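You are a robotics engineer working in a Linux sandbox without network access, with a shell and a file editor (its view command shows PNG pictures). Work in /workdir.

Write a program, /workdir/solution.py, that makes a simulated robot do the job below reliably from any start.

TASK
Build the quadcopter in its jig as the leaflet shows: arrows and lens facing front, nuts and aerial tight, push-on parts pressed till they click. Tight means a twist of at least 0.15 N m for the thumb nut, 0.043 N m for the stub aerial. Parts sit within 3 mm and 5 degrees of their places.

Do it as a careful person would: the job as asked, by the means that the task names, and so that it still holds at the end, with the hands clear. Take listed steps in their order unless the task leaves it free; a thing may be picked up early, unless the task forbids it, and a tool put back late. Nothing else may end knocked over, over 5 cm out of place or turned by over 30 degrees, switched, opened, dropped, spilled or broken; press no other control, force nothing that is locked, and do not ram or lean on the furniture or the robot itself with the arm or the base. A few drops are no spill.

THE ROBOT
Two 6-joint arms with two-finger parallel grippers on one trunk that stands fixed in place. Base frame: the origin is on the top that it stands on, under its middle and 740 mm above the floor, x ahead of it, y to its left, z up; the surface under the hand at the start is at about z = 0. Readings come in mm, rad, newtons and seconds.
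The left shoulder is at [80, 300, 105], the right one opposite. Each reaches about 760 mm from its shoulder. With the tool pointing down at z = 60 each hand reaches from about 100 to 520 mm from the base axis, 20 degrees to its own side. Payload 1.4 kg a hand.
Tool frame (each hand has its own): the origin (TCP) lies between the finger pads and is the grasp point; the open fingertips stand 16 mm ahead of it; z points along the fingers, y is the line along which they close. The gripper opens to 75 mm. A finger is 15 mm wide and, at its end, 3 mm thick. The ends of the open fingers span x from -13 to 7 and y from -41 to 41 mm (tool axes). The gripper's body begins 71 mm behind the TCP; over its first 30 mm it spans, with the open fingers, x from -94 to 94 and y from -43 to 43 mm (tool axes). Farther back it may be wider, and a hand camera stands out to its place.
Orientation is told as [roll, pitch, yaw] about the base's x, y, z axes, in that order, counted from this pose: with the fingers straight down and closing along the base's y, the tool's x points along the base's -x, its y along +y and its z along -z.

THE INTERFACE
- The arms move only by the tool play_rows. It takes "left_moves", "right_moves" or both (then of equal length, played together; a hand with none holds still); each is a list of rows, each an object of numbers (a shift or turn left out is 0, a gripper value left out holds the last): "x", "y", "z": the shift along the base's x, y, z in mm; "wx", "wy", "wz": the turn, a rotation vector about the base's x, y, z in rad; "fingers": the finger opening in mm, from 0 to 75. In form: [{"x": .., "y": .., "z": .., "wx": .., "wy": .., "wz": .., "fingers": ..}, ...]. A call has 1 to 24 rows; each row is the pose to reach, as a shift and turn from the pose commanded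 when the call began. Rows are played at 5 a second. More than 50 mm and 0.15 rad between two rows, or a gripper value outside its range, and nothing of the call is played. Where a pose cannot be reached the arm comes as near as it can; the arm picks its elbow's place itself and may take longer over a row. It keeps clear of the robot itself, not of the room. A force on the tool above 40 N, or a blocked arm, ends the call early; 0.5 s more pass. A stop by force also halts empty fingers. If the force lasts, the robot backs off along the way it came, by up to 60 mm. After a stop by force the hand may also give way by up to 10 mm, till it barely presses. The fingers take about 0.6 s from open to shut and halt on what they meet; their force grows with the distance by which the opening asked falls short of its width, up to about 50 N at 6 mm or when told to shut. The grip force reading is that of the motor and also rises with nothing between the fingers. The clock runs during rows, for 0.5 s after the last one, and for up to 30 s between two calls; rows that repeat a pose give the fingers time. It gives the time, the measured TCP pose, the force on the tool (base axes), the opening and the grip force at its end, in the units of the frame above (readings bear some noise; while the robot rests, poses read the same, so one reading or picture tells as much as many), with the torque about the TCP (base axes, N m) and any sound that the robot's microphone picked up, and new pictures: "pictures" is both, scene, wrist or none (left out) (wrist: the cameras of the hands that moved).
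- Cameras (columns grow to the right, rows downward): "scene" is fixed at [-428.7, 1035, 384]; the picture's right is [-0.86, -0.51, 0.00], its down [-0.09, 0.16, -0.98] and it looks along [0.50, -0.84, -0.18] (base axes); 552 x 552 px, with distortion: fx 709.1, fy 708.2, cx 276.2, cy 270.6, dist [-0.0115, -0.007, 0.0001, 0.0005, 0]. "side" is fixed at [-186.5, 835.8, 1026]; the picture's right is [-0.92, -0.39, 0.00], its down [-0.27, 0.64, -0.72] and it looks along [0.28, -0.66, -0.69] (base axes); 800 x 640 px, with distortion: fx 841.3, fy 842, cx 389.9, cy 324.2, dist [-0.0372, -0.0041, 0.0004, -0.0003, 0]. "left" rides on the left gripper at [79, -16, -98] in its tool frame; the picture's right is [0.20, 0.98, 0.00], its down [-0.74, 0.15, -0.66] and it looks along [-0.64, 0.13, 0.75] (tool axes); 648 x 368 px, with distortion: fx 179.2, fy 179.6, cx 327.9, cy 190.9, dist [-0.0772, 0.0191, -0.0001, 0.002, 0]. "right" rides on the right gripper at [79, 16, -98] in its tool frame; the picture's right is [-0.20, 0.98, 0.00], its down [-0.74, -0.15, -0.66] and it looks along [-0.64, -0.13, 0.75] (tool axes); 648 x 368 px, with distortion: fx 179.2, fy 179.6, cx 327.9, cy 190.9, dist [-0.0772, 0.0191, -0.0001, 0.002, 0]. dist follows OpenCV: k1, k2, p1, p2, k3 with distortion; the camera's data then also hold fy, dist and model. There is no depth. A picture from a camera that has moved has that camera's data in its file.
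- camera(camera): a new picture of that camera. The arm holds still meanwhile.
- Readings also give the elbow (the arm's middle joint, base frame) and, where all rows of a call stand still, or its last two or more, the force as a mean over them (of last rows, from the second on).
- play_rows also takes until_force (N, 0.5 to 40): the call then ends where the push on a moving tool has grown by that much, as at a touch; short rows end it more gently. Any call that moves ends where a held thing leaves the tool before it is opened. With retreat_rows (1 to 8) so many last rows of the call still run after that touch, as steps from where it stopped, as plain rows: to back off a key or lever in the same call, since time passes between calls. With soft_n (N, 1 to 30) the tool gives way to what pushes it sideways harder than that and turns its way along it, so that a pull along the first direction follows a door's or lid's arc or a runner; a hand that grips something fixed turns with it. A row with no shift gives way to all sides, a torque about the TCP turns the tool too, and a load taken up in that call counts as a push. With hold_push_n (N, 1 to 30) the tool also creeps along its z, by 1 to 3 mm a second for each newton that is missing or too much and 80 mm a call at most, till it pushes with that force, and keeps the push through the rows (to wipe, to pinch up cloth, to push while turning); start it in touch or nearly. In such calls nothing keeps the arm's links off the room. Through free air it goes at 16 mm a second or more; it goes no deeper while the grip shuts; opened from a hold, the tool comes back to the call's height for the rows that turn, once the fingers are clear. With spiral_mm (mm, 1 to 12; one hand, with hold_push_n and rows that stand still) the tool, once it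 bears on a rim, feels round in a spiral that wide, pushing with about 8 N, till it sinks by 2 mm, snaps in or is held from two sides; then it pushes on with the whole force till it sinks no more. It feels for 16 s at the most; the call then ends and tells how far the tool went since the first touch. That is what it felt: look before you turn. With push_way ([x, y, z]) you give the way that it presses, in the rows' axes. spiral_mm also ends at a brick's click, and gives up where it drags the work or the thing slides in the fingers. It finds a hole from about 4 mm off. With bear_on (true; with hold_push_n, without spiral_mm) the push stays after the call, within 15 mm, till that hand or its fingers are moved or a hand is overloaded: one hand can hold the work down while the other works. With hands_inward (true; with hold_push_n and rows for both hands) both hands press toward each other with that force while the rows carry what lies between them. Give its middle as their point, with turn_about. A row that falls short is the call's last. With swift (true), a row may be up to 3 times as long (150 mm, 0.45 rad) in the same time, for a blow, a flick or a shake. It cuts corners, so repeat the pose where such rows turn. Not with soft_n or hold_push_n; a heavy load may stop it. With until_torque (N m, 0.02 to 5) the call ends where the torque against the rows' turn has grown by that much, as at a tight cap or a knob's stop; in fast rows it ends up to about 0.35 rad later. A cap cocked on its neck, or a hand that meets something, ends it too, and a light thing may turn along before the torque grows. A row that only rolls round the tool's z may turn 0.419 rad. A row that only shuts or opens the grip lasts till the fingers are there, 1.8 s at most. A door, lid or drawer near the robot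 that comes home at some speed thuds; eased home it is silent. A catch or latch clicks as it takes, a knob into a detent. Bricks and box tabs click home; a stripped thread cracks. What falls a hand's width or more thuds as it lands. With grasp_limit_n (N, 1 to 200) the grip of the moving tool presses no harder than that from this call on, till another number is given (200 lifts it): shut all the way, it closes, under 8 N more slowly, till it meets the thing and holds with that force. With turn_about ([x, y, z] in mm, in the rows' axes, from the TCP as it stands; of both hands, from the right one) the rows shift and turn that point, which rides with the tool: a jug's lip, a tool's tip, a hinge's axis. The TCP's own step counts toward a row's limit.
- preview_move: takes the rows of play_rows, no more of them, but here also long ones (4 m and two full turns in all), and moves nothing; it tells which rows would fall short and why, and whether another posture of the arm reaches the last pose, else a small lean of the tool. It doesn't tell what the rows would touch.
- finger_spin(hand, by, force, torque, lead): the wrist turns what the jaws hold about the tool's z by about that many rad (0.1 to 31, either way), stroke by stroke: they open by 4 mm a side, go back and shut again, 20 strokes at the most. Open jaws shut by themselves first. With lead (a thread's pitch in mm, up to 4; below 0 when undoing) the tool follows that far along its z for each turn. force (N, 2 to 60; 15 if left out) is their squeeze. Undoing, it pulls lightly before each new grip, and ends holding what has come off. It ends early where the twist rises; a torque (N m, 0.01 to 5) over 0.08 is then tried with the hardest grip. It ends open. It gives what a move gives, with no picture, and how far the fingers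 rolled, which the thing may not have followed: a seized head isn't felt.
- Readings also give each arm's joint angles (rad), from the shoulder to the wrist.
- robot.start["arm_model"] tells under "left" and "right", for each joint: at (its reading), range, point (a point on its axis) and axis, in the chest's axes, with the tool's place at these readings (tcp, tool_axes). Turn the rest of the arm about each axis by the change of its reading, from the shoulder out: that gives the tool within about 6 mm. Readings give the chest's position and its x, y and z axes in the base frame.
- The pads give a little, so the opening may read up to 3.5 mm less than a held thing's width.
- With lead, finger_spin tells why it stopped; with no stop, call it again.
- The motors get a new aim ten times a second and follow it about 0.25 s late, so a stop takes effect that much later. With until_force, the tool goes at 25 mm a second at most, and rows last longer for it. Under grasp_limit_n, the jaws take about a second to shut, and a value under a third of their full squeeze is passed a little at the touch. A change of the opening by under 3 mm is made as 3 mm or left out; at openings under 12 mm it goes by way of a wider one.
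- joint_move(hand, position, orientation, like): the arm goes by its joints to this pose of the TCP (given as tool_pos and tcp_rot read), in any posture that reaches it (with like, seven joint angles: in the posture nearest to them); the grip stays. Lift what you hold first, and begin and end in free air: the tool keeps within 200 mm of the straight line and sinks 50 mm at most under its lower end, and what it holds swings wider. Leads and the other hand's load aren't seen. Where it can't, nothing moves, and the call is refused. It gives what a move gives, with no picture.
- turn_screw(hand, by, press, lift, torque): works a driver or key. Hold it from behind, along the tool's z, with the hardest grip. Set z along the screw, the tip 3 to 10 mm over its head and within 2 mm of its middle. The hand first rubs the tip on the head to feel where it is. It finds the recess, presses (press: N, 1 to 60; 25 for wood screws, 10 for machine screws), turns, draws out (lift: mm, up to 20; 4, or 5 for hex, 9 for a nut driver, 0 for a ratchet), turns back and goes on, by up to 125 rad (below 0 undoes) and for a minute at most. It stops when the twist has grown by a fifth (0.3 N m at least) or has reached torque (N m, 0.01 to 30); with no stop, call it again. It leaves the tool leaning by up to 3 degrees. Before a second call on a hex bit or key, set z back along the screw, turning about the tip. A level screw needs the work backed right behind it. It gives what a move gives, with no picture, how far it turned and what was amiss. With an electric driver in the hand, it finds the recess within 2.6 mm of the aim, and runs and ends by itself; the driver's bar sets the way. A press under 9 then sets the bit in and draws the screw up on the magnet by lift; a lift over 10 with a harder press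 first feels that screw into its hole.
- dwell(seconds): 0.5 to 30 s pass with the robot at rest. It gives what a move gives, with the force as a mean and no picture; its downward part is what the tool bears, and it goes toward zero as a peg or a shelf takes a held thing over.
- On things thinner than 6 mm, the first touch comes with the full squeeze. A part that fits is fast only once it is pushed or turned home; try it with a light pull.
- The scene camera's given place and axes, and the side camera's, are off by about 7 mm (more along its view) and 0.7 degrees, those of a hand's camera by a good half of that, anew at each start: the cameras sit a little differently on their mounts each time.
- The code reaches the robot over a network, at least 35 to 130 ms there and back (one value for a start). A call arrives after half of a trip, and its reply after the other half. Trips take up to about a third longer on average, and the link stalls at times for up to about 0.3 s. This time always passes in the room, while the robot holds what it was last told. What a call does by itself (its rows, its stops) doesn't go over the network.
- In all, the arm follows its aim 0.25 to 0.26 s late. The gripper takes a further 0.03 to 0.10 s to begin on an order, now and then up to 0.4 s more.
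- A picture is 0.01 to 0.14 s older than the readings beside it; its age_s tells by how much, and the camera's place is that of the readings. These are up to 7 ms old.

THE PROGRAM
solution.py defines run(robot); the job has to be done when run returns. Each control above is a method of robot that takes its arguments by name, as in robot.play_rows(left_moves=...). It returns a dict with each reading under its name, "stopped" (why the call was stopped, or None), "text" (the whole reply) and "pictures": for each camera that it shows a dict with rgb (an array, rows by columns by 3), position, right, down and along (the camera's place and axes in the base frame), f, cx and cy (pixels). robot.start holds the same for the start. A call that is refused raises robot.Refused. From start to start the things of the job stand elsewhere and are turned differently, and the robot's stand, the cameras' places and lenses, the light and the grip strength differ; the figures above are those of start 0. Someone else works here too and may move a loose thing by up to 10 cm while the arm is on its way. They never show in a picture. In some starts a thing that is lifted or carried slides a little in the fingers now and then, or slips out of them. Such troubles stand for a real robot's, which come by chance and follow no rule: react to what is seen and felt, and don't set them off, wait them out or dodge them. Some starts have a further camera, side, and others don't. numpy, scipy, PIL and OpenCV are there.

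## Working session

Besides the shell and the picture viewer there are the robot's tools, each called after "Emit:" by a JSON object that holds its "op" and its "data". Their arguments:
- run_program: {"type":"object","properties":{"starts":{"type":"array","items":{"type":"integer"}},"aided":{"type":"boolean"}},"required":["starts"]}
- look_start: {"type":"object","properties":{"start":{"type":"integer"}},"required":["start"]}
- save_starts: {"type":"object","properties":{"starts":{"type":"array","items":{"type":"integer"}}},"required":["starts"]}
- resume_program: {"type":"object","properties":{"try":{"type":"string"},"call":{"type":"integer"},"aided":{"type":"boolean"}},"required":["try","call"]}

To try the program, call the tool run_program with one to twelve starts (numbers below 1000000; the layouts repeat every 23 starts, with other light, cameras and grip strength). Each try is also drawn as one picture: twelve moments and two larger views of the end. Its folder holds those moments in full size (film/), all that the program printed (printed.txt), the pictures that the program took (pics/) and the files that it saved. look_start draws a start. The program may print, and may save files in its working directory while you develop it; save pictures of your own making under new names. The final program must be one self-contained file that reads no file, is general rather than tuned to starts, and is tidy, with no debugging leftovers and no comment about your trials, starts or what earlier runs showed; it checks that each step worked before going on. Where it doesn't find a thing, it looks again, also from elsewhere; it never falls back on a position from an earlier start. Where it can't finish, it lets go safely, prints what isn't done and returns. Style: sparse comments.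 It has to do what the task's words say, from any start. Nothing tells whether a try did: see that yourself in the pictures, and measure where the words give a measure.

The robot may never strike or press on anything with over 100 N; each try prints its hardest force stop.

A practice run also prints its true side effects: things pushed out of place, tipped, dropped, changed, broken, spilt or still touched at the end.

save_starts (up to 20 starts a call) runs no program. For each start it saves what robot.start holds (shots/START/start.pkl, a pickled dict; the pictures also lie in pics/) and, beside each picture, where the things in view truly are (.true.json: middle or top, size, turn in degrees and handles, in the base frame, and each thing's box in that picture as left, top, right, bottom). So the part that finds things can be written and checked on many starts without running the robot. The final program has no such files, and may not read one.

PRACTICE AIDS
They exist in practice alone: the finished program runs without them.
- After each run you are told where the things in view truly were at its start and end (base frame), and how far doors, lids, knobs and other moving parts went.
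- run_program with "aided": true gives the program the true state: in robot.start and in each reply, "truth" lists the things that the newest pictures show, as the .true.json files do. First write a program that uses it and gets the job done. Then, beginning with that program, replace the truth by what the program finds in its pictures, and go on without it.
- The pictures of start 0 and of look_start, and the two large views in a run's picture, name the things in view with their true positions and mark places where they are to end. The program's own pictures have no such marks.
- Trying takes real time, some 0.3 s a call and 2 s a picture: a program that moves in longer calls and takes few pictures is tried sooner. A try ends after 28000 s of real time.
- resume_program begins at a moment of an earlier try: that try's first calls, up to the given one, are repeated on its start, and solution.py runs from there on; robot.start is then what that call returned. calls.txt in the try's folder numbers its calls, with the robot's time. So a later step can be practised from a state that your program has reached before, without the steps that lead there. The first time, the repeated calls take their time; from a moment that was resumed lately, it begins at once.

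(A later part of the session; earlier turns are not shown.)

```bash
cd /workdir && cat src/k_handle.py src/h_cell.py
```

```text
# ---------------------------------------------------------------- taking and leaving parts

class Handler:
    """Takes parts from the table and puts them down on it."""

    def __init__(self, cell):
        self.cell = cell

    def tool_for(self, hand, T, bias=np.eye(4)):
        """The tool pose that has the held part at T; bias corrects the hand's own reckoning."""
        return inv(bias) @ T @ inv(self.cell.cal.mount(hand.side) @ hand.grip)

    def held_at(self, hand, bias=np.eye(4)):
        return bias @ hand.camera() @ hand.grip

    def descend(self, hand, tool):
        """Brings the open fingers down round a part; where they are to reach the table, till they touch it."""
        for height, stride in ((6, 10), (0, 3)):
            T = shifted(tool, height * UP)
            hand.line(T, stride)
            for tries_left in (2, 1, 0):
                hand.settle(T, 1.0 if height else 0.8, 2)
                if norm(gap_between(hand.tool(), T)[:3]) < 3:
                    break
                if hand.force[2] > 5 or not tries_left:
                    note('blocked', gap_between(hand.tool(), tool), hand, said(hand))
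                    raise Fault(f'the {hand.side} hand has met something')
        if apply(tool, finger_points(FINGER_TIP, hand.gap))[:, 2].min() < 1.5 and hand.force[2] < 2.5:
            hand.line(shifted(tool, -1.3 * UP), 2)

    def as_gripped(self, hand, T, hold):
        """The pose of a part once the fingers have centred it, and whether they have also squared it."""
        tool, point = hand.tool(), apply(T, hold.point)
        y, square = tool[:3, 1], hold.faces is not None and hand.gap < hold.faces[1] + 0.5
        axis = T[:3, :3] @ hold.faces[0] if square else y if hold.faces else unit(y - T[:3, 2] * (T[:3, 2] @ y))
        turn = np.cross(axis * np.sign(axis @ y), y)
        centred = point + y * ((tool[:3, 3] - point) @ y)
        return pose(centred, rot(unit(turn) * np.arcsin(norm(turn)))) @ pose(-point) @ T, square

    def take(self, part, leg, fussy=True):
        cell, hand, hold = self.cell, leg.hand, leg.hold
        view = cell.look_at(hand, part.middle(), 200)
        part.T = leg.source
        if view and not cell.review(view, part.middle()):
            raise Moved('something has been moved')
        hand.fingers(opening(hold, True))
        cell.travel(hand, hand.readings(shifted(part.T @ leg.grasp, HOVER * UP)))
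        view = cell.look(hand)
        others = cell.standing(part)
        seen = ranged(view, refit(view, part, others, 4, 6), others)
        note('hover', view, seen, gap_between(seen.T, part.T), hand)
        better = fussy and not part.perched and other_way(view, seen, others)
        if better and norm(gap_between(better.T, seen.T)[3:]) > 0.5:
            part.T, part.rest = better.T, better.rest
            cell.remap()
            raise Moved(f'the {part.kind.name} lies in another way than it seemed')
        if seen.is_gone() or fussy and not seen.seems_there():
            cell.find_again([part], [view])
            raise Moved(f'the {part.kind.name} is not where it was')
        part.T = seen.T if seen.support > 0.3 else part.T
        self.descend(hand, part.T @ leg.grasp)
        hand.fingers(0)
        if not (5 if hold.penalty else hold.width - 4.5) < hand.gap < hold.width + 2:
            raise Fault(f'the fingers have shut on {hand.gap:.0f} mm, which is not the {part.kind.name}')
        T, square = self.as_gripped(hand, part.T, hold)
        view = cell.look(hand)
        seen = refit(view, Part(part.kind, T), cell.standing(part), 3, 3, 0.35 if square else 4)
        note('closed', view, seen, gap_between(seen.T, T), hand, gap_between(part.T @ leg.grasp, hand.tool()))
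        hand.grip = inv(view.T) @ (seen.T if seen.support > 0.25 else T)
        hand.load, hand.hold, hand.held_gap, part.state = part, hold, hand.gap, 'held'
        if hold.penalty or part.perched:
            self.check_grip(hand, view, cell.standing())
        cell.remap()
        hand.rise(HOVER)

    def check_grip(self, hand, view, scene):
        """Finds the held part anew, and tells how far it has slid in the fingers."""
        kind, axes, was = hand.load.kind, (view.T @ inv(self.cell.cal.mount(hand.side)))[:3, :3], view.T @ hand.grip
        scene, tries = backdrop(scene, was[:3, 3], 220), []
        pivot = (view.T @ inv(self.cell.cal.mount(hand.side)) @ [0, 0, FINGER_END - 5, 1])[:3]
        for swing, wide in [(0, 0), (0, 1), (-0.15, 1), (0.15, 1), (-0.35, 1), (0.35, 1)]:
            seen = Part(kind, pose(pivot, rot(swing * axes[:, 1])) @ pose(-pivot) @ was)
            seen.spread = spread_of((3, 1, 3), (3, 8, 5), axes) if wide else spread_of((0.4, 0.3, 0.4), 0.4, axes)
            fit([view], [seen, *scene], (5, 3, 2, 1.5) if wide else (2, 1.5), 8 * wide)
            judge(view, seen, scene)
            tries.append((seen.support + 0.5 * seen.match - 0.12 * wide - 0.15 * abs(swing), seen))
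            if wide and tries[0][0] > max(tries[1][0], 0.35):
                break
        seen = max(tries, key=lambda t: t[0])[1]
        slid = norm(apply(seen.T, kind.model.corners) - apply(was, kind.model.corners)).max() * (seen is not tries[0][1])
        note('held', view, seen, gap_between(seen.T, was), np.round([t[0] for t in tries], 2), 'slid %.1f' % slid)
        hand.grip = inv(view.T) @ seen.T if slid else hand.grip
        return slid

    def leave(self, hand, T, rest, state):
        part, hand.load = hand.load, None
        part.T, part.rest, part.state, part.perched = T, rest, state, False
        self.cell.remap()

    def let_go(self, hand, gap, T, rest, state):
        self.leave(hand, T, rest, state)
        hand.fingers(gap)
        hand.rise(HOVER)

    def put_down(self, leg, goal):
        cell, hand, part = self.cell, leg.hand, leg.hand.load
        for _ in range(2):
            grasp = inv(cell.cal.mount(hand.side) @ hand.grip)
            if leg.rest is None and not leg.last:
                T = leg.target @ leg.grasp @ inv(grasp)
                leg = leg._replace(grasp=grasp, target=shifted(T, max(-apply(T, part.model.corners)[:, 2].min(), 0) * UP))
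            elif leg.last or norm(gap_between(grasp, leg.grasp)[3:]) > 5 * DEG:
                leg = Planner(cell, part, goal).way_down(leg, grasp)
            cell.travel(hand, hand.readings(shifted(self.tool_for(hand, leg.target), HOVER * UP)))
            if self.check_grip(hand, cell.look(hand), cell.standing()) < 3:
                break
        tool = self.tool_for(hand, leg.target)
        hand.line(shifted(tool, 4 * UP))
        hand.settle(shifted(tool, 4 * UP), 1.0, 2)
        hand.line(shifted(tool, -2 * UP), 2)
        note('down', gap_between(hand.tool(), tool), hand)
        rest = leg.rest or 0
        self.let_go(hand, opening(leg.hold, False), laid_flat(part.kind, rest, leg.target), rest, 'loose')
        view = cell.look(hand)
        seen = refit(view, part, cell.standing(part), 3, 5)
        note('left', view, seen, gap_between(seen.T, part.T))
        if leg.rest is None or seen.is_gone():
            cell.find_again([part], [view])
        elif seen.seems_there():
            part.T = seen.T
            cell.remap()

    def back_off(self, hand):
        """Leaves the hand a little higher than it was, and open unless it holds a part."""
        part = hand.load
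        if part and hand.gap < hand.held_gap - 6:
            hand.load, part.T, part.state = None, pose(hand.tool()[:3, 3] * [1, 1, 0]), 'loose'
            self.cell.find_again([part], [self.cell.look(hand)])
        elif self.cell.room(hand, hand.q) < 6:
            hand.relax()
            if not part:
                hand.fingers(min(hand.gap + 10, 75))
            hand.rise(HOVER)


# ---------------------------------------------------------------- the workplace

GAZES = np.array([rz(a) @ ry(-p) @ rx(s) @ DOWN for a in np.arange(24) * PI / 12
                  for p in (-0.35, -0.15, 0, 0.15, 0.3, 0.45, 0.65) for s in (-0.4, -0.2, 0, 0.2, 0.4)])
PARKED = np.array([0, -0.25, 1.8, 1.35, PI / 2, 0])
RAISED = np.array([0, 0.1, 1.2, 1.35, PI / 2, 0])
RETREATS = [(20, 0, 0), (45, 0, 0), (30, 25, 0), (55, 45, 0), (100, 0, 0), (90, 70, 0), (160, 40, 0)] + [
    (up, back, turn * PI / 4) for up, back in ((25, 30), (8, 35), (50, 70)) for turn in (4, 2, -2, 1, -1, 3, -3, 0)]
LIFTS = np.array([(0, -lift, bend, 0, 0, 0) for lift, bend in ((0.06, 0), (0.15, 0.05), (0.3, 0.15), (0.1, -0.15))])
SIGHT = unit(np.array([0, -0.42, 1]))
FLOOR_GRID = grid((-60, -720), (860, 680), 4)
LEAFLET_BEHIND_JIG, LEAFLET_DEPTH, LEAFLET_WIDTH = 152, 230, 420


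def best_run(gains, places):
    """The ends of the stretch with the largest sum, and that sum."""
    total = np.r_[0, gains.cumsum()]
    end = (total - np.minimum.accumulate(total)).argmax()
    start = total[:end + 1].argmin()
    edges = np.r_[places - 2, places[-1] + 2]
    return edges[start], edges[end], total[end] - total[start]


class Cell:
    """The two arms, what they have found, and their ways through it."""

    def __init__(self, robot):
        self.cal = Calibration()
        self.hands = [Hand(robot, side, self.cal) for side in SIDES]
        self.jig, self.parts, self.views, self.surveyed = None, [], [], False
        self.table, self.table_turn = np.array([[-20., -425.], [735., 340.]]), 0.0
        self.leaflet, self.measured = (455, -330, 330), False
        self.lay_ground()

    def other(self, hand):
        return self.hands[1 - self.hands.index(hand)]

    def off_table(self, points):
        """Distances beyond the table's front, right, back and left edges."""
        local = points[..., :2] @ rz(self.table_turn)[:2, :2]
        return np.concatenate([self.table[0] - local, local - self.table[1]], -1)

    def lay_ground(self):
        """The heights of all that never moves. Walls stand at the back and right, other work lies on the left."""
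        x, y = Heights.cells()
        cos, sin = np.float32([np.cos(self.table_turn), np.sin(self.table_turn)])
        u, v, ground = x * cos + y * sin, y * cos - x * sin, np.zeros(Heights.SHAPE, np.int16)
        (front, right), (back, left) = self.table
        self.top = (u > front) & (u < back) & (v > right) & (v < left)
        wall, (foot, low, high) = 15 * self.measured, self.leaflet
        other_work = np.where(v > left + 110, 300 if self.measured else 70, 70)
        for part in self.parts:
            if part.state == 'loose' and self.off_table(part.middle())[3] > -15:
                away = np.hypot(x - part.middle()[0], y - part.middle()[1]) - part.kind.radius
                other_work = np.select([away < 22, away < 110], [0, np.minimum(other_work // 2, 75)], other_work)
        blocks = [(v > left + 20, other_work),
                  ((u > back + wall) | (v < right - wall) | (np.hypot(np.maximum(x, 0), y) < 28), 900),
                  ((v > low - 4) & (v < high + 4), np.clip((u - foot) * 1.6 + 6, 0, 265))]
        blocks += [(np.hypot(x, y) < r, height) for r, height in ((40, 112), (51, 72), (57, 52))]
        for side in SIDES:
            a, b, _ = np.float32(apply(self.cal.foot(side), SHOULDER[side]))
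            blocks += [(np.hypot(x - a, y - b) < 46, 170),
                       ((abs(x - a + 7) < 43) & (abs(y - b) < 106), np.clip(72 - 0.6 * abs(y - b), 0, 60))]
        for where, height in blocks:
            np.maximum(ground, where * np.int16(10 * height), out=ground)
        self.ground = Heights(ground)
        self.remap()

    def heights_without(self, part, to_come=()):
        bodies = [*self.standing(part), *to_come]
        return Heights(self.ground.map, [apply(b.T, s.points) for b in bodies for s in b.model.solids])

    def remap(self):
        """Until the parts are known, anything may stand on the table."""
        known = self.heights_without(None) if self.jig else self.ground
        self.heights = known if self.surveyed else Heights(np.maximum(known.map, 620))

    def room(self, hand, q, extra=10):
        frames = hand.frames(q)
        load = None if hand.load is None else apply(self.cal.mount(hand.side) @ hand.grip, hand.load.kind.skin)
        return np.min([self.heights.room(hand.side, frames, hand.gap, extra, load),
                       apart(frames, self.other(hand).frames()) + 5,
                       off_itself(hand.side, q, hand.gap) + 6 - max(extra, 8)], 0)

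    def clear_way(self, hand, a, b, extra=10, least=6):
        return self.room(hand, np.linspace(a, b, int(abs(b - a).max() / 0.025) + 3), extra).min() > least

    def retreats(self, hand, q):
        """Postures above or beside this one: with the tool kept as it is where that can be, or lifted from the shoulder."""
        T = hand.tool(q)
        inward = unit((SHOULDER[hand.side] - T[:3, 3]) * [1, 1, 0])
        found = hand.readings(np.array([shifted(T, up * UP + rz(turn) @ inward * back) for up, back, turn in RETREATS]))
        found = np.r_[found[np.isfinite(found).all(1)], q + LIFTS]
        return hand.within_range(found[np.argsort(hand.slack(found) < 0.02, kind='stable')])

    def ways_out(self, hand, q):
        """This posture, and roomy ones near it to which the way from it is clear."""
        extra = 1 if self.room(hand, q, 1) > -3 else -5
        least, ways = min(4, self.room(hand, q, extra) - 1), [q]
        for way in self.retreats(hand, q):
            if len(ways) < 7 and self.room(hand, way) > 6 and self.clear_way(hand, q, way, extra, least):
                ways.append(way)
        return ways

    def work_free(self, hand):
        """Moves a hand that has no clear way out to where it has more room."""
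        found = self.retreats(hand, hand.q)
        ways = np.array([np.linspace(hand.q, way, 9)[1:] for way in found])
        merit = np.minimum(self.room(hand, ways, -5), 5).sum(1) + np.minimum(self.room(hand, found), 10)
        hand.sweep(found[merit.argmax()], 15)

    def route(self, hand, q, start=None):
        if hand.slack(q) < -0.02:
            return None
        starts, ends = self.ways_out(hand, hand.q if start is None else start), self.ways_out(hand, q)
        for i, j in sorted(itertools.product(range(len(starts)), range(len(ends))), key=sum):
            if self.clear_way(hand, starts[i], ends[j]):
                return [starts[i]] * (i > 0) + [ends[j]] + [q] * (j > 0)
        for via in [PARKED, *(np.where(np.arange(6) % 5, raised, share * starts[0] + (1 - share) * q)
                              for raised in (PARKED, RAISED) for share in (0.5, 0, 1, 0.25, 0.75))]:
            i = next((i for i, way in enumerate(starts) if self.clear_way(hand, way, via)), None)
            j = next((j for j, way in enumerate(ends) if i is not None and self.clear_way(hand, via, way)), None)
            if j is not None:
                return [starts[i]] * (i > 0) + [via, ends[j]] + [q] * (j > 0)
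        return None

    def hand_out(self):
        return max(self.hands, key=lambda hand: abs(hand.q - PARKED).max())

    def park(self, hand):
        if abs(hand.q - PARKED).max() > 0.15:
< truncated lines 279-303 >
...n q[good], slant[good], np.tile(distances, len(GAZES))[good]

    def look_from(self, hand, postures, cost):
        """A picture from the cheapest of the postures that the arm can get to."""
        for k in np.argsort(cost)[:6]:
            if self.route(hand, postures[k]):
                with contextlib.suppress(Fault):
                    self.travel(hand, postures[k])
                    return self.look(hand)
        return None

    def look_at(self, hand, target, distance=250, slant=0.0):
        self.park(self.other(hand))
        q, slants, distances = self.viewpoints(hand, target, distance * np.array([0.85, 1, 1.15, 1.35]))
        return self.look_from(hand, q, 1.5 * (slants - slant) ** 2 + abs(distances - distance) / 150
                              + 0.1 * abs(q - hand.q).max(1, initial=0))

    def look(self, hand):
        view = hand.picture()
        self.place_view(view)
        self.tone(hand, view)
        return view

    def place_view(self, view):
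        mount = self.cal.mount(view.side)
        view.T = self.cal.tool(view.side, view.q, view.lag) @ mount
        view.riders = [(gripper_model(round(view.gap)), inv(mount))]

    def on_table(self, spots, margin=12, beyond=0):
        """beyond is how much of the bench that joins the table on the left counts as well."""
        off = self.off_table(spots)
        next_door = (off[..., :3].max(-1) < 0) & (off[..., 3] > 0) & (off[..., 3] < beyond)
        return next_door | (off.max(-1) < margin) & (self.ground.above(spots * [1, 1, 0], 0) > -10)

    def tone(self, hand, view):
        """Evens out a picture's colours and marks where loose parts could show."""
        pixels = grid((1.5, 1.5), view.size, 4)
        shape, spots = pixels.shape[:2], view.on_plane(pixels, 0)
        unhidden = view.trace(view.with_riders([]), view.rays(pixels))[0] < 0
        free = unhidden & self.on_table(spots, 3)
        likely = free | unhidden & self.on_table(view.on_plane(pixels, 30), beyond=130)
        view.free = cv2.resize(np.uint8(likely.reshape(shape)), tuple(view.size), interpolation=cv2.INTER_NEAREST) > 0
        if self.measured:
            view.brink = (*rz(self.table_turn)[:2, 1], self.table[1, 1])
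        if self.jig:
            free &= abs(apply(inv(self.jig.T), spots)[:, :2]).max(1) > 99
        free = free.reshape(shape)
        small = reduced(view, shape)[free]
        if len(small) > 300:
            blueness = tones(small) @ [0, -1, 1]
            hand.table_colours.append(np.median(small[blueness > np.percentile(blueness, 85) - 0.1], 0))
        even_out(view, free, np.median(hand.table_colours or [TABLE], 0))

    def measure_table(self):
        """Finds the table's edges and the leaflet's foot from where the pictures show bare table."""
        spots = np.concatenate([FLOOR_GRID, 0 * FLOOR_GRID[..., :1]], -1)
        votes = 0
        for view in self.views:
            self.place_view(view)
            local = apply(inv(view.T), spots)
            uv = view.pixels(local)
            tone = view.sample(uv, 'tones') - tones(TABLE)
            votes += ((norm(tone[..., 1:]) < 0.055) & (abs(tone[..., 0]) < 0.55) & view.inside(uv, 2)
                      & (view.sample(uv, 'burnt') == 0) & (local[..., 2] > 0.35 * norm(local)) & (norm(local) < 750))
        us, vs, best = FLOOR_GRID[0, :, 0], FLOOR_GRID[:, 0, 1], None
        for turn in np.arange(-6, 6.1, 0.5) * DEG:
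            cells = np.float32((FLOOR_GRID @ rz(-turn)[:2, :2] - FLOOR_GRID[0, 0]) / 4)
            bare = cv2.remap(np.float32(votes >= 2), cells, None, cv2.INTER_LINEAR)
            right, left, across = best_run(bare[:, (us > 120) & (us < 480)].mean(1) - 0.3, vs)
            _, back, along = best_run(bare[(vs > right) & (vs < left)].mean(0) - 0.2, us)
            if best is None or across + along > best[0]:
                best = across + along, turn, bare, right, left, back
        _, self.table_turn, bare, right, left, back = best
        u, v = self.jig.T[:2, 3] @ rz(self.table_turn)[:2, :2]
        foot = best_run(np.where(us > u + 104, 0.5 - bare[abs(vs - v) < 130].mean(0), -1), us)[0]
        foot = min(foot, u + LEAFLET_BEHIND_JIG)
        strip = 0.35 - bare[:, (us > foot + 6) & (us < foot + 50)].mean(1)
        low, high, _ = best_run(np.where(abs(vs - v) < 300, strip, -1), vs)
        self.leaflet = foot, min(low, high - LEAFLET_WIDTH), max(high, low + LEAFLET_WIDTH)
        self.table, self.measured = np.array([[-20, right], [min(back, foot + LEAFLET_DEPTH), left]]), True
        self.lay_ground()

    def open_to(self, view, spots):
        """Which spots a view shows from near by and from well above."""
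        self.place_view(view)
        rays = spots - view.T[:3, 3]
        passing = spots - np.linspace(0.4, 0.9, 6)[:, None, None] * rays
        return (view.inside(view.project(spots), 20) & (norm(rays) < 350) & (unit(rays)[:, 2] < -0.55)
                & (view.trace(view.with_riders([]), unit(rays))[0] < 0) & (self.ground.above(passing, 0).min(0) > 0))

    def survey(self, views, times):
        """Adds views until every spot within reach has been seen so many times."""
        spots = grid(self.table[0] + [90, 30], self.table[1] + [-30, 50], 30).reshape(-1, 2)
        spots = np.c_[spots, np.zeros(len(spots))] @ rz(-self.table_turn)
        spots = spots[self.on_table(spots, 0, 50) & (abs(spots - self.jig.T[:3, 3]).max(1) > 105)]
        seen = sum((self.open_to(view, spots) for view in views), np.zeros(len(spots)))
        for hand, sign in zip(self.hands, (1, -1)):
            own = (sign * spots[:, 1] > 0) & (norm(spots - SHOULDER[hand.side]) < 680)
            for _ in range(7):
                wanting = spots[own & (seen < times)]
                if len(wanting) < 3:
                    break
                around = norm(wanting[:, None] - wanting) < 120
                target = wanting[around.sum(1).argmax()]
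                own &= norm(spots - target) > 45
                view = self.look_at(hand, target)
                if view:
                    views.append(view)
                    seen += self.open_to(view, spots)

    def sight_jig(self, view):
        """Finds the jig in a view and learns the arm's errors from it."""
        seen = None
        if self.jig and any(s[0] == view.side for s in self.cal.sightings):
            seen = Body(self.jig.model, self.jig.T, spread_of(8, 3))
            fit([view], [seen], (6, 4, 3, 2), coarse=12)
        if seen is None or seen.support < 0.58:
            seen = find_jig(view)
        if seen is None or seen.support < 0.5 or seen.extent < 450:
            return False
        if self.jig is None:
            self.jig = Body(JIG.model, resting(JIG, 0, seen.T[:2, 3], heading(seen.T)))
            self.jig.anchor = self.jig.T, spread_of((100, 100, 0.01), (0.01, 0.01, 30))
        self.cal.add(view, self.jig, seen.T, 4 * seen.doubt + spread_of(0.35, 0.1))
        self.cal.solve(3)
        return True

    def calibrate(self, hand):
        """Looks at the jig from postures that differ as much as can be."""
        self.park(self.other(hand))
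        been, sighted = [], 0
        for _ in range(16):
            centre = self.jig.T[:3, 3] if self.jig else np.array([360., 0, 0])
            q, slant, _ = self.viewpoints(hand, centre + 15 * UP, np.array([205, 250, 310] if sighted > 1 else [260, 300]))
            novelty = np.min([norm((q - b) * [1.5, 2, 2, 1.5, 1.5, 0.7]) for b in been], 0) if been else 0
            view = self.look_from(hand, q, (0.8 if sighted > 1 else 3) * slant ** 2 - novelty)
            been.append(hand.q)
            if view is not None:
                hand.find_mount(view)
                self.place_view(view)
                self.views.append(view)
                sighted += self.sight_jig(view)
            if sighted >= 7:
                return
        raise Fault(f'the {hand.side} camera has not found the jig')

    # ------------------------------------------------------------ finding the parts

    def standing(self, but=None):
        return [self.jig] + [part for part in self.parts if part.state != 'held' and part is not but]

    def missing(self, kind):
        return kind.count - sum(part.kind is kind for part in self.parts)

    def second_looks(self, part, views):
        """The part as the nearest views that take it in have it."""
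        near = [(norm(part.middle() - view.T[:3, 3]), k) for k, view in enumerate(views)
                if view.inside(view.project(part.middle()), 12)]
        looks = []
        for distance, k in sorted(near):
            if distance < 430 and (len(looks) < 4 or sum(seen.looks_right() for _, seen in looks) < 3):
                seen = refit(views[k], part, self.standing(part), 6, 4)
                looks += [(views[k], seen)] * int(seen.shown > 0.75)
        return looks

    def find_parts(self, views, anyhow=False):
        """Adds the missing parts that the views show; with anyhow also those that have tipped or lie off the table."""
        keys = list(dict.fromkeys(kind.key for kind in KINDS if self.missing(kind)))
        patches = [{key: blots(view, key, view.free) for key in keys} for view in views]
        beyond = 115 if anyhow else 20
        for key in keys:
            kinds = [kind for kind in KINDS if kind.key == key]
            seeds = [(view.on_plane(middle, 10)[0], view, middle, area)
                     for view, found in zip(views, patches) for middle, area in found[key]]
            seeds.sort(key=lambda seed: norm(seed[0] - seed[1].T[:3, 3]) + 500 * (self.off_table(seed[0])[3] > 12))
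            tried = []
            for at, view, middle, area in seeds:
                patch = view.rays(middle + grid((-2, -2), (3, 3), 2))
                if (not any(map(self.missing, kinds)) or norm(at - view.T[:3, 3]) > 480
                        or self.off_table(at)[3] > beyond + 20 or sum(norm(at - t) < 15 for t in tried) > 3
                        or (view.trace(self.standing(), patch)[0] >= 0).any()):
                    continue
                part = explain(view, middle, area, kinds, self.standing(), anyhow)
                tried += [at] * (part is not None)
                if part and self.missing(part.kind) and part.looks_right() and self.on_table(part.middle(), beyond=beyond):
                    looks = [(v, seen) for v, seen in self.second_looks(part, views) if v is not view]
                    if sum(seen.looks_right() for _, seen in looks) >= min(0.3 * len(looks), 2):
                        self.parts.append(part)
                        self.learn_from(part, [(view, part)] + looks)

    def learn_from(self, part, looks):
        """Uses the lines of sight to a loose part to learn the arms' errors away from the jig."""
        part.mark = Body(part.model, part.T)
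        part.mark.anchor = part.T, spread_of((50, 50, 0.2), (0.1, 0.1, 40))
        for view, seen in looks:
            if seen.looks_right():
                ray = unit(seen.T[:3, 3] - view.T[:3, 3])
                doubt = spread_of(0.9, 20)
                doubt[:3, :3] += 12 ** 2 * np.outer(ray, ray)
                self.cal.add(view, part.mark, seen.T, doubt)

    def take_stock(self):
        """Learns the arms' errors, the table and the parts."""
        for hand in self.hands:
            self.park(hand)
        for hand in self.hands:
            self.calibrate(hand)
            self.park(hand)
            self.views.append(self.look(hand))
        for times in (2, 4, 6):
            self.measure_table()
            self.survey(self.views, times)
            self.measure_table()
            for view in self.views:
                self.tone(self.hands[SIDES.index(view.side)], view)
            self.find_parts(self.views, anyhow=times > 4)
            self.cal.solve(3)
            for part in self.parts:
                part.T = laid_flat(part.kind, part.rest, pose(part.mark.T[:3, 3], part.T[:3, :3]))
            if not any(map(self.missing, KINDS)):
                break
        self.jig.anchor = self.jig.T, spread_of(0.01, 0.01)
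        dump_views(self.views)  # DEV
        self.surveyed, self.views = True, []
        self.lay_ground()

    def review(self, view, around, within=200):
        """Checks the loose parts near a point against a view, and looks for those that have gone."""
        gone = []
        for part in self.parts:
            at = part.middle()
            if part.state == 'loose' and norm(at - around) < within and norm(at - view.T[:3, 3]) < 330:
                seen = refit(view, part, self.standing(part), 4, 5)
                if seen.looks_right():
                    part.T = seen.T if norm(at - around) < 20 else part.T
                elif seen.shown > 0.8 and seen.is_gone():
                    note('gone', view, seen, part.kind.name)
                    gone.append(part)
        if gone:
            self.find_again(gone, [view])
        return not gone

    def find_lying(self, views):
        """Adds the missing parts that the views show on the table and clear of other things."""
        known, heights = list(self.parts), self.heights_without(None)
        self.find_parts(views, anyhow=True)
        self.parts = [part for part in self.parts if part in known
                      or heights.above(apply(part.T, part.kind.skin) * [1, 1, part.rest in part.kind.usual], 4).min() > -2]

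    def find_again(self, gone, views, *kinds):
        self.parts = [part for part in self.parts if part not in gone]
        self.find_lying(views)
        self.search([*kinds, *(part.kind for part in gone)], [part.middle() for part in gone], views)

    def search_round(self, kinds, point, views):
        """Looks for missing parts round a point, on the table and on whatever stands there."""
        for (distance, slant), hand in itertools.product(((280, 0), (230, 0.55)), self.hands):
            if any(map(self.missing, kinds)) and not hand.load:
                views += filter(None, [self.look_at(hand, point, distance, slant)])
                self.find_lying(views)
        near = [view for view in views if view.inside(view.project(point), 25) and norm(view.T[:3, 3] - point) < 400][-5:]
        for kind in kinds:
            if self.missing(kind) and len(near) > 1:
                dump_perch(self, kind, near, point)  # DEV
                self.parts += filter(None, [perched_part(near, kind, self.standing(), self.heights_without(None), point)])

    def search(self, kinds, near=(), views=()):
        """Looks for missing parts, first near some points and then all over the table."""
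        self.surveyed, views = False, list(views)
        self.remap()
        for points, times in (near, 1), ([self.jig.T[:3, 3] + DECK * UP], 3):
            for point in points:
                self.search_round(kinds, point, views)
            if any(map(self.missing, kinds)):
                self.survey(views, times)
                self.find_parts(views, anyhow=True)
        self.surveyed = True
        self.lay_ground()
```

```bash
cd /workdir && cat src/e_room.py src/g_hand.py; ls runs/052_start141; sed -n 1,3p runs/052_start141/log.txt | cut -c1-600
```

```text
# ---------------------------------------------------------------- room to move

FINGER_TIP = skin(finger_solids(0)[3:4], 3)
FINGER_ROOT = skin(finger_solids(0)[4:6], 11)
HAND = {side: skin([box((-94, 12), (-45, 45), (-160, -64), BLACK),
                    box((-21, 21), (-21, 21), (-24, 2), BLACK).moved(MOUNT[side]),
                    box((12, 70), (-15, 15), (-135, -100), BLACK)], 13) for side in SIDES}
LINKS = [(2, skin([box((-45, 260), (-38, 38), (-40, 95), BLACK)], 40)),
         (3, skin([box((-40, 100), (-36, 36), (-108, 35), BLACK)], 25))]
BULK = [(1, (0, 0, 60), 50), (1, (0, 0, 160), 45), (2, (0, 0, 10), 60), (2, (90, 0, 60), 42), (2, (170, 0, 60), 42),
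        (3, (0, 0, 0), 50), (3, (55, 0, -70), 50), (5, (0, 0, -20), 50), (5, (0, 0, -100), 85),
        (5, (-120, 0, -60), 38), (5, (-44, 0, -150), 48)]

# The robot will not move a hand (balls: middle and radius) into its own parts (rounded boxes: middle, half size and
# radius). These are those of the trunk, the first link and the upper arm.
HAND_BALLS = [(-14, 0, -101, 30), (-53, 0, -100, 33), (-49, 0, -165, 31)]
FINGER_BALLS = [(-3, 0, 0, 13), (-65, 4, -62, 27), (-3, 15, -58, 16)]
OWN_PARTS = [[(59, 299, 18, 4, 75, 25, 36), (49, 300, 0, 2, 0, 70, 46), (-8, 0, 21, 0, 0, 41, 53),
              (-20, 0, 0, 0, 0, 400, 17)],
             [(14, 0, 93, 9, 1, 3, 40)], [(1, 0, 17, 2, 0, 14, 43), (0, 0, 134, 1, 8, 130, 33)]]


def finger_points(points, gap):
    one = points + [0, gap / 2, 0]
    return np.vstack([one, one * [1, -1, 1]])


def placed(T, points):
    """Points in many frames at once: (..., n, 3)."""
    return points @ np.swapaxes(T[..., :3, :3], -1, -2) + T[..., None, :3, 3]


def bulk(frames):
    """Middles of the balls that stand for an arm."""
    return np.stack([placed(frames[..., k, :, :], np.array([at], float))[..., 0, :] for k, at, _ in BULK], -2)


def apart(frames, other):
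    """The distance between two arms."""
    radii = np.array([r for *_, r in BULK])
    return (norm(bulk(frames)[..., None, :] - bulk(other)) - radii - radii[:, None]).min((-1, -2))


def off_itself(side, q, gap):
    """The distance between a hand and the robot's own parts, by the joints' readings."""
    balls = np.array(HAND_BALLS + [(85, MOUNT[side][1, 3], -110, 17)]
                     + [(x, s * (gap / 2 + y), z, r) for x, y, z, r in FINGER_BALLS for s in (1, -1)])
    frames = links(side, q)
    points = placed(frames[..., -1, :, :] @ FLANGE, balls[:, :3])
    local = [points] + [placed(np.linalg.inv(frames[..., k, :, :]), points) for k in (0, 1)]
    local[0][..., 1] = abs(points[..., 1])
    return np.min([(norm(np.maximum(abs(at - part[:3]) - part[3:6], 0)) - part[6] - balls[:, 3]).min(-1)
                   for at, parts in zip(local, OWN_PARTS) for part in parts], 0)


class Heights:
    """A map of how high things stand, in tenths of a millimetre and a cell to the millimetre."""

    ORIGIN, SHAPE = np.array([-200, -640]), (1400, 1050)

    def __init__(self, ground=0, solids=()):
        self.map = np.zeros(self.SHAPE, np.int16)
        self.map[:] = ground
        for points in solids:
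            cells = points[:, :2] - self.ORIGIN
            lo = np.maximum(cells.min(0).astype(int) - 1, 0)
            patch = self.map[lo[1]:int(cells[:, 1].max()) + 3, lo[0]:int(cells[:, 0].max()) + 3]
            if patch.size:
                outline = cv2.convexHull(np.round((cells - lo) * 8).astype(np.int32))
                mask = cv2.fillConvexPoly(np.zeros(patch.shape, np.uint8), outline, 1, shift=3)
                np.maximum(patch, mask * np.int16(10 * points[:, 2].max()), out=patch)
        self.wider = {0: self.map}

    @classmethod
    def cells(cls):
        x, y = np.arange(cls.SHAPE[1]) + cls.ORIGIN[0], np.arange(cls.SHAPE[0]) + cls.ORIGIN[1]
        return np.float32(x), np.float32(y)[:, None]

    @classmethod
    def lookup(cls, values, points):
        i = np.clip((points[..., 1] - cls.ORIGIN[1] + 0.5).astype(int), 0, cls.SHAPE[0] - 1)
        j = np.clip((points[..., 0] - cls.ORIGIN[0] + 0.5).astype(int), 0, cls.SHAPE[1] - 1)
        return values[i, j]

    def above(self, points, margin):
        """The points' heights over whatever stands within margin of them."""
        if margin not in self.wider:
            grown = self.map
            for k in range(margin):
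                grown = cv2.dilate(grown, cv2.getStructuringElement(cv2.MORPH_RECT if k % 2 else cv2.MORPH_CROSS, (3, 3)))
            self.wider[margin] = grown
        return points[..., 2] - self.lookup(self.wider[margin], points) / 10

    def room(self, side, frames, gap, extra=0, load=None):
        """By how much an arm with these link frames clears everything; extra widens the margins."""
        if frames.ndim > 3 and len(frames) > 150:
            return np.concatenate([self.room(side, frames[k:k + 150], gap, extra, load)
                                   for k in range(0, len(frames), 150)])
        tool = frames[..., -1, :, :] @ FLANGE
        body = np.vstack([finger_points(FINGER_ROOT, gap), HAND[side]])
        tips = finger_points(FINGER_TIP, gap) if load is None else np.vstack([finger_points(FINGER_TIP, gap), load])
        room = np.minimum(self.above(placed(tool, tips[::3] if extra > 4 else tips), max(2 + extra, 1)).min(-1),
                          self.above(placed(tool, body), 6 + extra).min(-1) - 3)
        for k, points in LINKS:
            room = np.minimum(room, self.above(placed(frames[..., k, :, :], points), 6 + extra).min(-1) - 10)
        return room


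# ---------------------------------------------------------------- one arm

BAND = np.array([0.15, 0.27, 0.2, 0.17, 0.17, 0.15]) * DEG
STIFFNESS = np.array([80., 80, 80, 10, 10, 10])
ROW_KEYS = ('x', 'y', 'z', 'wx', 'wy', 'wz')


class Fault(Exception):
    """A step went wrong, and may be tried again."""


class Moved(Fault):
    """A part no longer lies where it was seen."""


class GiveUp(Exception):
    """The job cannot be finished."""


class Hand:
    """An arm with its gripper and camera.

    q is what the joints read and aim what they were last told; friction keeps the two up to BAND apart.
    load is the part in the fingers and grip its pose in the camera's frame. failed lists postures that went wrong.
    """

    def __init__(self, robot, side, calibration):
        self.robot, self.side, self.cal = robot, side, calibration
        self.q = self.load = self.hold = self.grip = self.held_gap = None
        self.sounds = []
        self.lag, self.finger_fits, self.table_colours, self.failed = 0.0, [], [], []
        self.read(robot.start)
        self.aim = self.q

    def read(self, reply):
        turn = Rotation.from_euler('xyz', reply[self.side + '_tcp_rot']).as_matrix() @ DOWN
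        q = joints(self.side, pose(reply[self.side + '_tool_pos'], turn))
        q = np.where(np.isfinite(q), q, np.delete(reply[self.side + '_joint angles'], 2))
        if self.q is not None:
            self.lag = np.clip(self.lag + (q[0] - self.q[0]) / (0.08 * DEG), -1, 1)
        self.q, self.reply = q, reply
        self.sounds += [str(reply['heard'])] if reply.get('heard') else []
        self.gap, self.force = reply[self.side + '_finger_gap'], np.array(reply[self.side + '_force'])

    def frames(self, q=None):
        return self.cal.frames(self.side, self.q if q is None else q, self.lag)

    def tool(self, q=None):
        return self.frames(q)[..., -1, :, :] @ FLANGE

    def camera(self):
        return self.tool() @ self.cal.mount(self.side)

    def readings(self, T):
        return self.cal.readings(self.side, T, self.lag)

    def slack(self, q):
        """Both the readings and the true angles have to stay within the joints' ranges."""
        return np.minimum(slack(q), slack(q + self.cal.errors[self.side][OFFSET]) - 0.02)

    def within_range(self, q):
        offset = self.cal.errors[self.side][OFFSET]
        return np.clip(q, JOINT_LOW + np.maximum(0.02 - offset, 0) + 0.03, JOINT_HIGH - np.maximum(0.02 + offset, 0) - 0.03)

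    def play(self, aims, fingers=None, look=False, **how):
        """Plays joint aims as rows and tells why they were stopped, if they were. fingers maps rows to openings."""
        if not np.isfinite(aims).all():
            raise Fault(f'the {self.side} arm cannot reach there')
        jump = gap_between(forward(self.side, aims[0]), forward(self.side, self.aim))
        if max(norm(jump[:3]) / 49, norm(jump[3:]) / 0.145) > (3 if how.get('swift') else 1):
            self.ease(aims[0], 0)
        for k in range(0, len(aims), 24):
            start = forward(self.side, self.aim)
            steps = np.array([gap_between(T, start) for T in forward(self.side, aims[k:k + 24])])
            for before, step in zip(steps[:, 3:], steps[1:, 3:]):
                step -= 2 * PI * unit(step) * (norm(step - before) > PI)
            rows = [dict(zip(ROW_KEYS, step.tolist())) for step in steps]
            for row, gap in (fingers or {}).items():
                if k <= row < k + 24:
                    rows[row - k]['fingers'] = float(gap)
            try:
                self.read(self.robot.play_rows(**{self.side + '_moves': rows}, pictures='wrist' if look else 'none', **how))
            except self.robot.Refused as refusal:
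                raise Fault(f'a move was refused: {refusal}') from None
            stopped = self.reply['stopped'] or 'short' in self.reply['text'] and 'fell short'
            self.aim = self.q if stopped else aims[k:k + 24][-1]
            if self.load and self.gap < self.held_gap - 6:
                raise Fault(f'the {self.load.kind.name} has slipped out')
            if stopped:
                return stopped
        return None

    def sweep(self, q, stride=40):
        """Goes straight through joint space, easing in and out."""
        way = q - self.q
        lead = np.where(abs(way) > 0.3 * DEG, np.sign(way) * BAND, np.clip(self.aim - self.q, -3 * BAND, 3 * BAND))
        T = forward(self.side, np.linspace(self.aim, q + lead, 21))
        moves, turns = norm(np.diff(T[:, :3, 3], axis=0)), norm(norm(np.diff(T[:, :3, :3], axis=0))) / np.sqrt(2)
        steps = np.r_[0.4, np.ones(int(20 * max(moves.max() / stride, turns.max() / 0.125))), 0.6, 0.25, 0.06]
        aims = self.aim + (steps.cumsum() / steps.sum())[:, None] * (q + lead - self.aim)
        stopped = self.play(aims)
        if not stopped and abs(self.q - q).max() > 1.5 * DEG:
            stopped = self.play(np.array([self.aim] * 4))
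        miss = gap_between(forward(self.side, q), forward(self.side, self.q))
        if stopped or norm(miss[:3]) > 12 or norm(miss[3:]) > 5 * DEG:
            note('held up', said(self), self.q, q, self)
            self.relax()
            raise Fault(f'the {self.side} arm was held up on its way')
        self.aim = self.aim + 0.4 * (self.q - q)

    def line(self, T, stride=10, **how):
        """Goes in a straight line to a true pose."""
        here = self.tool()
        step = gap_between(T, here)
        n = int(max(norm(step[:3]) / stride, norm(step[3:]) / 0.1)) + 1
        q = self.readings(np.array([nudged(here, step * k / n) for k in range(n + 1)]))
        if self.slack(q[1:]).min() < min(self.slack(q[0]), 0):
            raise Fault(f'the {self.side} arm cannot reach there')
        way, lead = q[-1] - q[0], self.aim - self.q
        lead = np.where(abs(way) > 0.07 * DEG, np.sign(way) * np.maximum(np.sign(way) * lead, 0.8 * BAND), lead)
        return self.play(q[1:] + np.clip(lead, -3 * BAND, 3 * BAND), **how)

    def settle(self, T, within=0.7, tries=3):
        """Takes out what friction has left between the tool and a pose."""
        for _ in range(tries):
            miss = gap_between(T, self.tool())
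            if norm(miss[:3] * [1, 1, 0.7]) < within and norm(miss[3:]) < within * DEG:
                break
            self.line(T)

    def rise(self, height):
        """Goes straight up, as far as the arm reaches."""
        ups = np.array([shifted(self.tool(), h * UP) for h in np.linspace(height, 1, 9)])
        within = self.slack(self.readings(ups)) > 0.002
        if within.any():
            self.line(ups[within.argmax()])

    def bear_down(self, T, force):
        """Pushes straight down on what holds the tool up at T, and tells how high the tool then truly is."""
        q = self.readings(T)
        frames = links(self.side, q)
        torques = force * np.cross(joint_axes(frames), forward(self.side, q)[:3, 3] - frames[:, :3, 3])[:, 2] / 1000
        flex = torques * self.cal.errors[self.side][FLEX]
        self.ease(q - flex - torques / STIFFNESS)
        return self.tool(self.q + flex)[2, 3]

    def ease(self, aim, rest=2):
        """Shifts the aim gently, and waits there for so many rows."""
        step = gap_between(forward(self.side, aim), forward(self.side, self.aim))
        n = int(max(norm(step[:3]) / 8, norm(step[3:]) / 0.05)) + 1
        return self.play(np.vstack([np.linspace(self.aim, aim, n + 1)[1:]] + [aim] * rest))

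    def relax(self):
        """Stops pressing on whatever the arm touches, and takes where it comes to rest as the aim."""
        self.ease(self.q)
        self.aim = self.q

    def fingers(self, gap):
        self.play(np.array([self.aim] * 3), {0: gap})

    def picture(self):
        self.play(self.aim[None], look=True)
        view = View(self.reply['pictures'][self.side], self.camera())
        view.side, view.q, view.lag, view.gap = self.side, self.q, self.lag, self.gap
        return view

    def find_mount(self, view):
        """Places the camera on the gripper by where it sees the open fingers."""
        seen, fingers = copy.copy(view), Body(gripper_model(round(self.gap)), np.eye(4))
        seen.T, seen.spread, seen.riders = MOUNT[self.side], spread_of(2.6, 0.4), []
        fit([seen], [fingers], (7, 4, 2.5))
        if fingers.support > 0.55:
            self.finger_fits.append(gap_between(seen.T, MOUNT[self.side]))
            self.cal.set_mount(self.side, np.median(self.finger_fits, 0), seen.doubt)
calls.txt
ck_1036_s15.pkl
ck_1094_s16.pkl
ck_1125_s17.pkl
ck_141_s2.pkl
ck_1436_s18.pkl
ck_175_s3.pkl
ck_229_s4.pkl
ck_257_s5.pkl
ck_528_s6.pkl
ck_577_s7.pkl
ck_639_s8.pkl
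ck_68_s0.pkl
ck_703_s9.pkl
ck_769_s10.pkl
ck_797_s11.pkl
ck_827_s12.pkl
ck_883_s13.pkl
ck_940_s14.pkl
ck_96_s1.pkl
film
film.png
log.txt
notes.pkl
perch.pkl
pics
plays.pkl
printed.txt
solution.py
views.pkl
missing []
## step 0 call 68 t 176 cpu 61 rss 276
== motor arm [403. 156.] left last cost 1.9 pen 0.0 tilt 0/0 t 176.5
```

```bash
cd /workdir && cat dev/lib.py; sed -n 1125,1165p runs/052_start141/calls.txt | cut -c1-200; sed -n '/def park/,/def viewpoints/p' src/h_cell.py
```

```text
import glob as _g, os as _os
for f in sorted(_g.glob(_os.environ.get('SRC','/workdir/src')+'/[a-y]_*.py'))+['/workdir/dev/tools.py','/workdir/dev/plot.py']: exec(compile(open(f).read(),f,'exec'))
def toolT(e,h): return pose(e[h+'_tool_pos'],Rotation.from_euler('xyz',e[h+'_tcp_rot']).as_matrix()@DOWN)
class NoRobot:
    start=pickle.load(open('/workdir/shots/0/start.pkl','rb'))
def truth(s):
    th={}
    for f in glob.glob(f'/workdir/shots/{s%23}/pics/*.true.json'):
        for x in json.load(open(f))['things']: th[(x['name'],tuple(x['centre']))]=x
    return list(th.values())
def load_layout(s):
    D=pickle.load(open(f'/workdir/dev/layout{s}.pkl','rb')); c=Cell(NoRobot()); c.cal.errors=D['errors']; c.jig=Body(JIG.model,D['jig'])
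    c.table,c.table_turn,c.leaflet=D['table']; c.measured=c.surveyed=True
    K={k.name:k for k in KINDS}; c.parts=[Part(K[n],T,r) for n,r,T in D['parts']]
    for h in c.hands: h.q=h.aim=PARKED
    c.lay_ground(); return c
exec(compile(open('/workdir/dev/common.py').read(),'common','exec'))
_os.environ['NOPUT']='1'
def load_ck(folder,n): return load_state(glob.glob('/workdir/runs/%s/ck_%s*.pkl'%(folder,'%d_'%n if isinstance(n,int) else '*_'+n))[0],None)
def find_pic(folder,d):
    fs=[f for f in sorted(glob.glob('/workdir/runs/%s/pics/*_%s.png'%(folder,d['side'])),key=lambda f:abs(int(os.path.basename(f).split('_')[0])-1.3*d['call']))]
    for f in fs:
        if f not in HASH: HASH[f]=int(cv2.imread(f)[::3,::3].sum())
        if HASH[f]==d['hash']: return cv2.imread(f)[...,::-1].copy()
HASH={}
def view_of(d,folder):
    v=object.__new__(View); d=dict({'gap':75},**d); v.riders=[]
    if 'raw' in d: v.exposure=Exposure(np.uint8(d.pop('raw')))
    else: v.exposure=Exposure(find_pic(folder,d),d.pop('gain'),d.pop('light'))
    v.__dict__.update(d); v.riders=[(gripper_model(round(v.gap)),inv(MOUNT[v.side]))]; return v
class load_notes:
    def __init__(s,folder): s.folder=folder; s.L=get_all('/workdir/runs/%s/notes.pkl'%folder)
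    def __len__(s): return len(s.L)
    def __getitem__(s,k): tag,d,b=s.L[k]; return tag,view_of(d,s.folder),b
def load_views(folder): return [view_of(d,folder) for d in get_all('/workdir/runs/%s/views.pkl'%folder)]
1125 2160.1 s play_rows
1126 2167.6 s play_rows
1127 2173.3 s play_rows
1128 2174.5 s play_rows
1129 2175.3 s play_rows
1130 2176.8 s play_rows
1131 2180.3 s play_rows
1132 2181.1 s play_rows
1133 2182.4 s play_rows
1134 2187.6 s play_rows
1135 2188.4 s play_rows
1136 2189.7 s play_rows
1137 2192.2 s play_rows
1138 2193.8 s play_rows
1139 2194.6 s play_rows
1140 2195.8 s play_rows
1141 2196.5 s play_rows
1142 2197.3 s play_rows
1143 2198.5 s play_rows
1144 2199.3 s play_rows
1145 2200.7 s play_rows
1146 2201.5 s play_rows
1147 2202.9 s play_rows
1148 2206.1 s play_rows
1149 2210.1 s play_rows
1150 2211.7 s play_rows
1151 2212.4 s play_rows
1152 2214.0 s play_rows
1153 2215.3 s play_rows
1154 2216.8 s play_rows
1155 2217.9 s play_rows
1156 2218.7 s play_rows
1157 2222.5 s play_rows
1158 2226.1 s play_rows
1159 2226.9 s play_rows
1160 2228.5 s play_rows
1161 2233.1 s play_rows
1162 2233.9 s play_rows
1163 2235.1 s play_rows
1164 2235.8 s play_rows
1165 2236.6 s play_rows
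    def park(self, hand):
        if abs(hand.q - PARKED).max() > 0.15:
            self.travel(hand, PARKED, False)

    def travel(self, hand, q, make_way=True):
        if make_way:
            self.park(self.other(hand))
        way = self.route(hand, q)
        if way is None and self.route(hand, PARKED) is None:
            self.work_free(hand)
            way = self.route(hand, q)
        if way is None:
            raise Fault(f'the {hand.side} arm has no free way')
        for step in way:
            hand.sweep(step)

    # ------------------------------------------------------------ looking

    def viewpoints(self, hand, target, distances):
```

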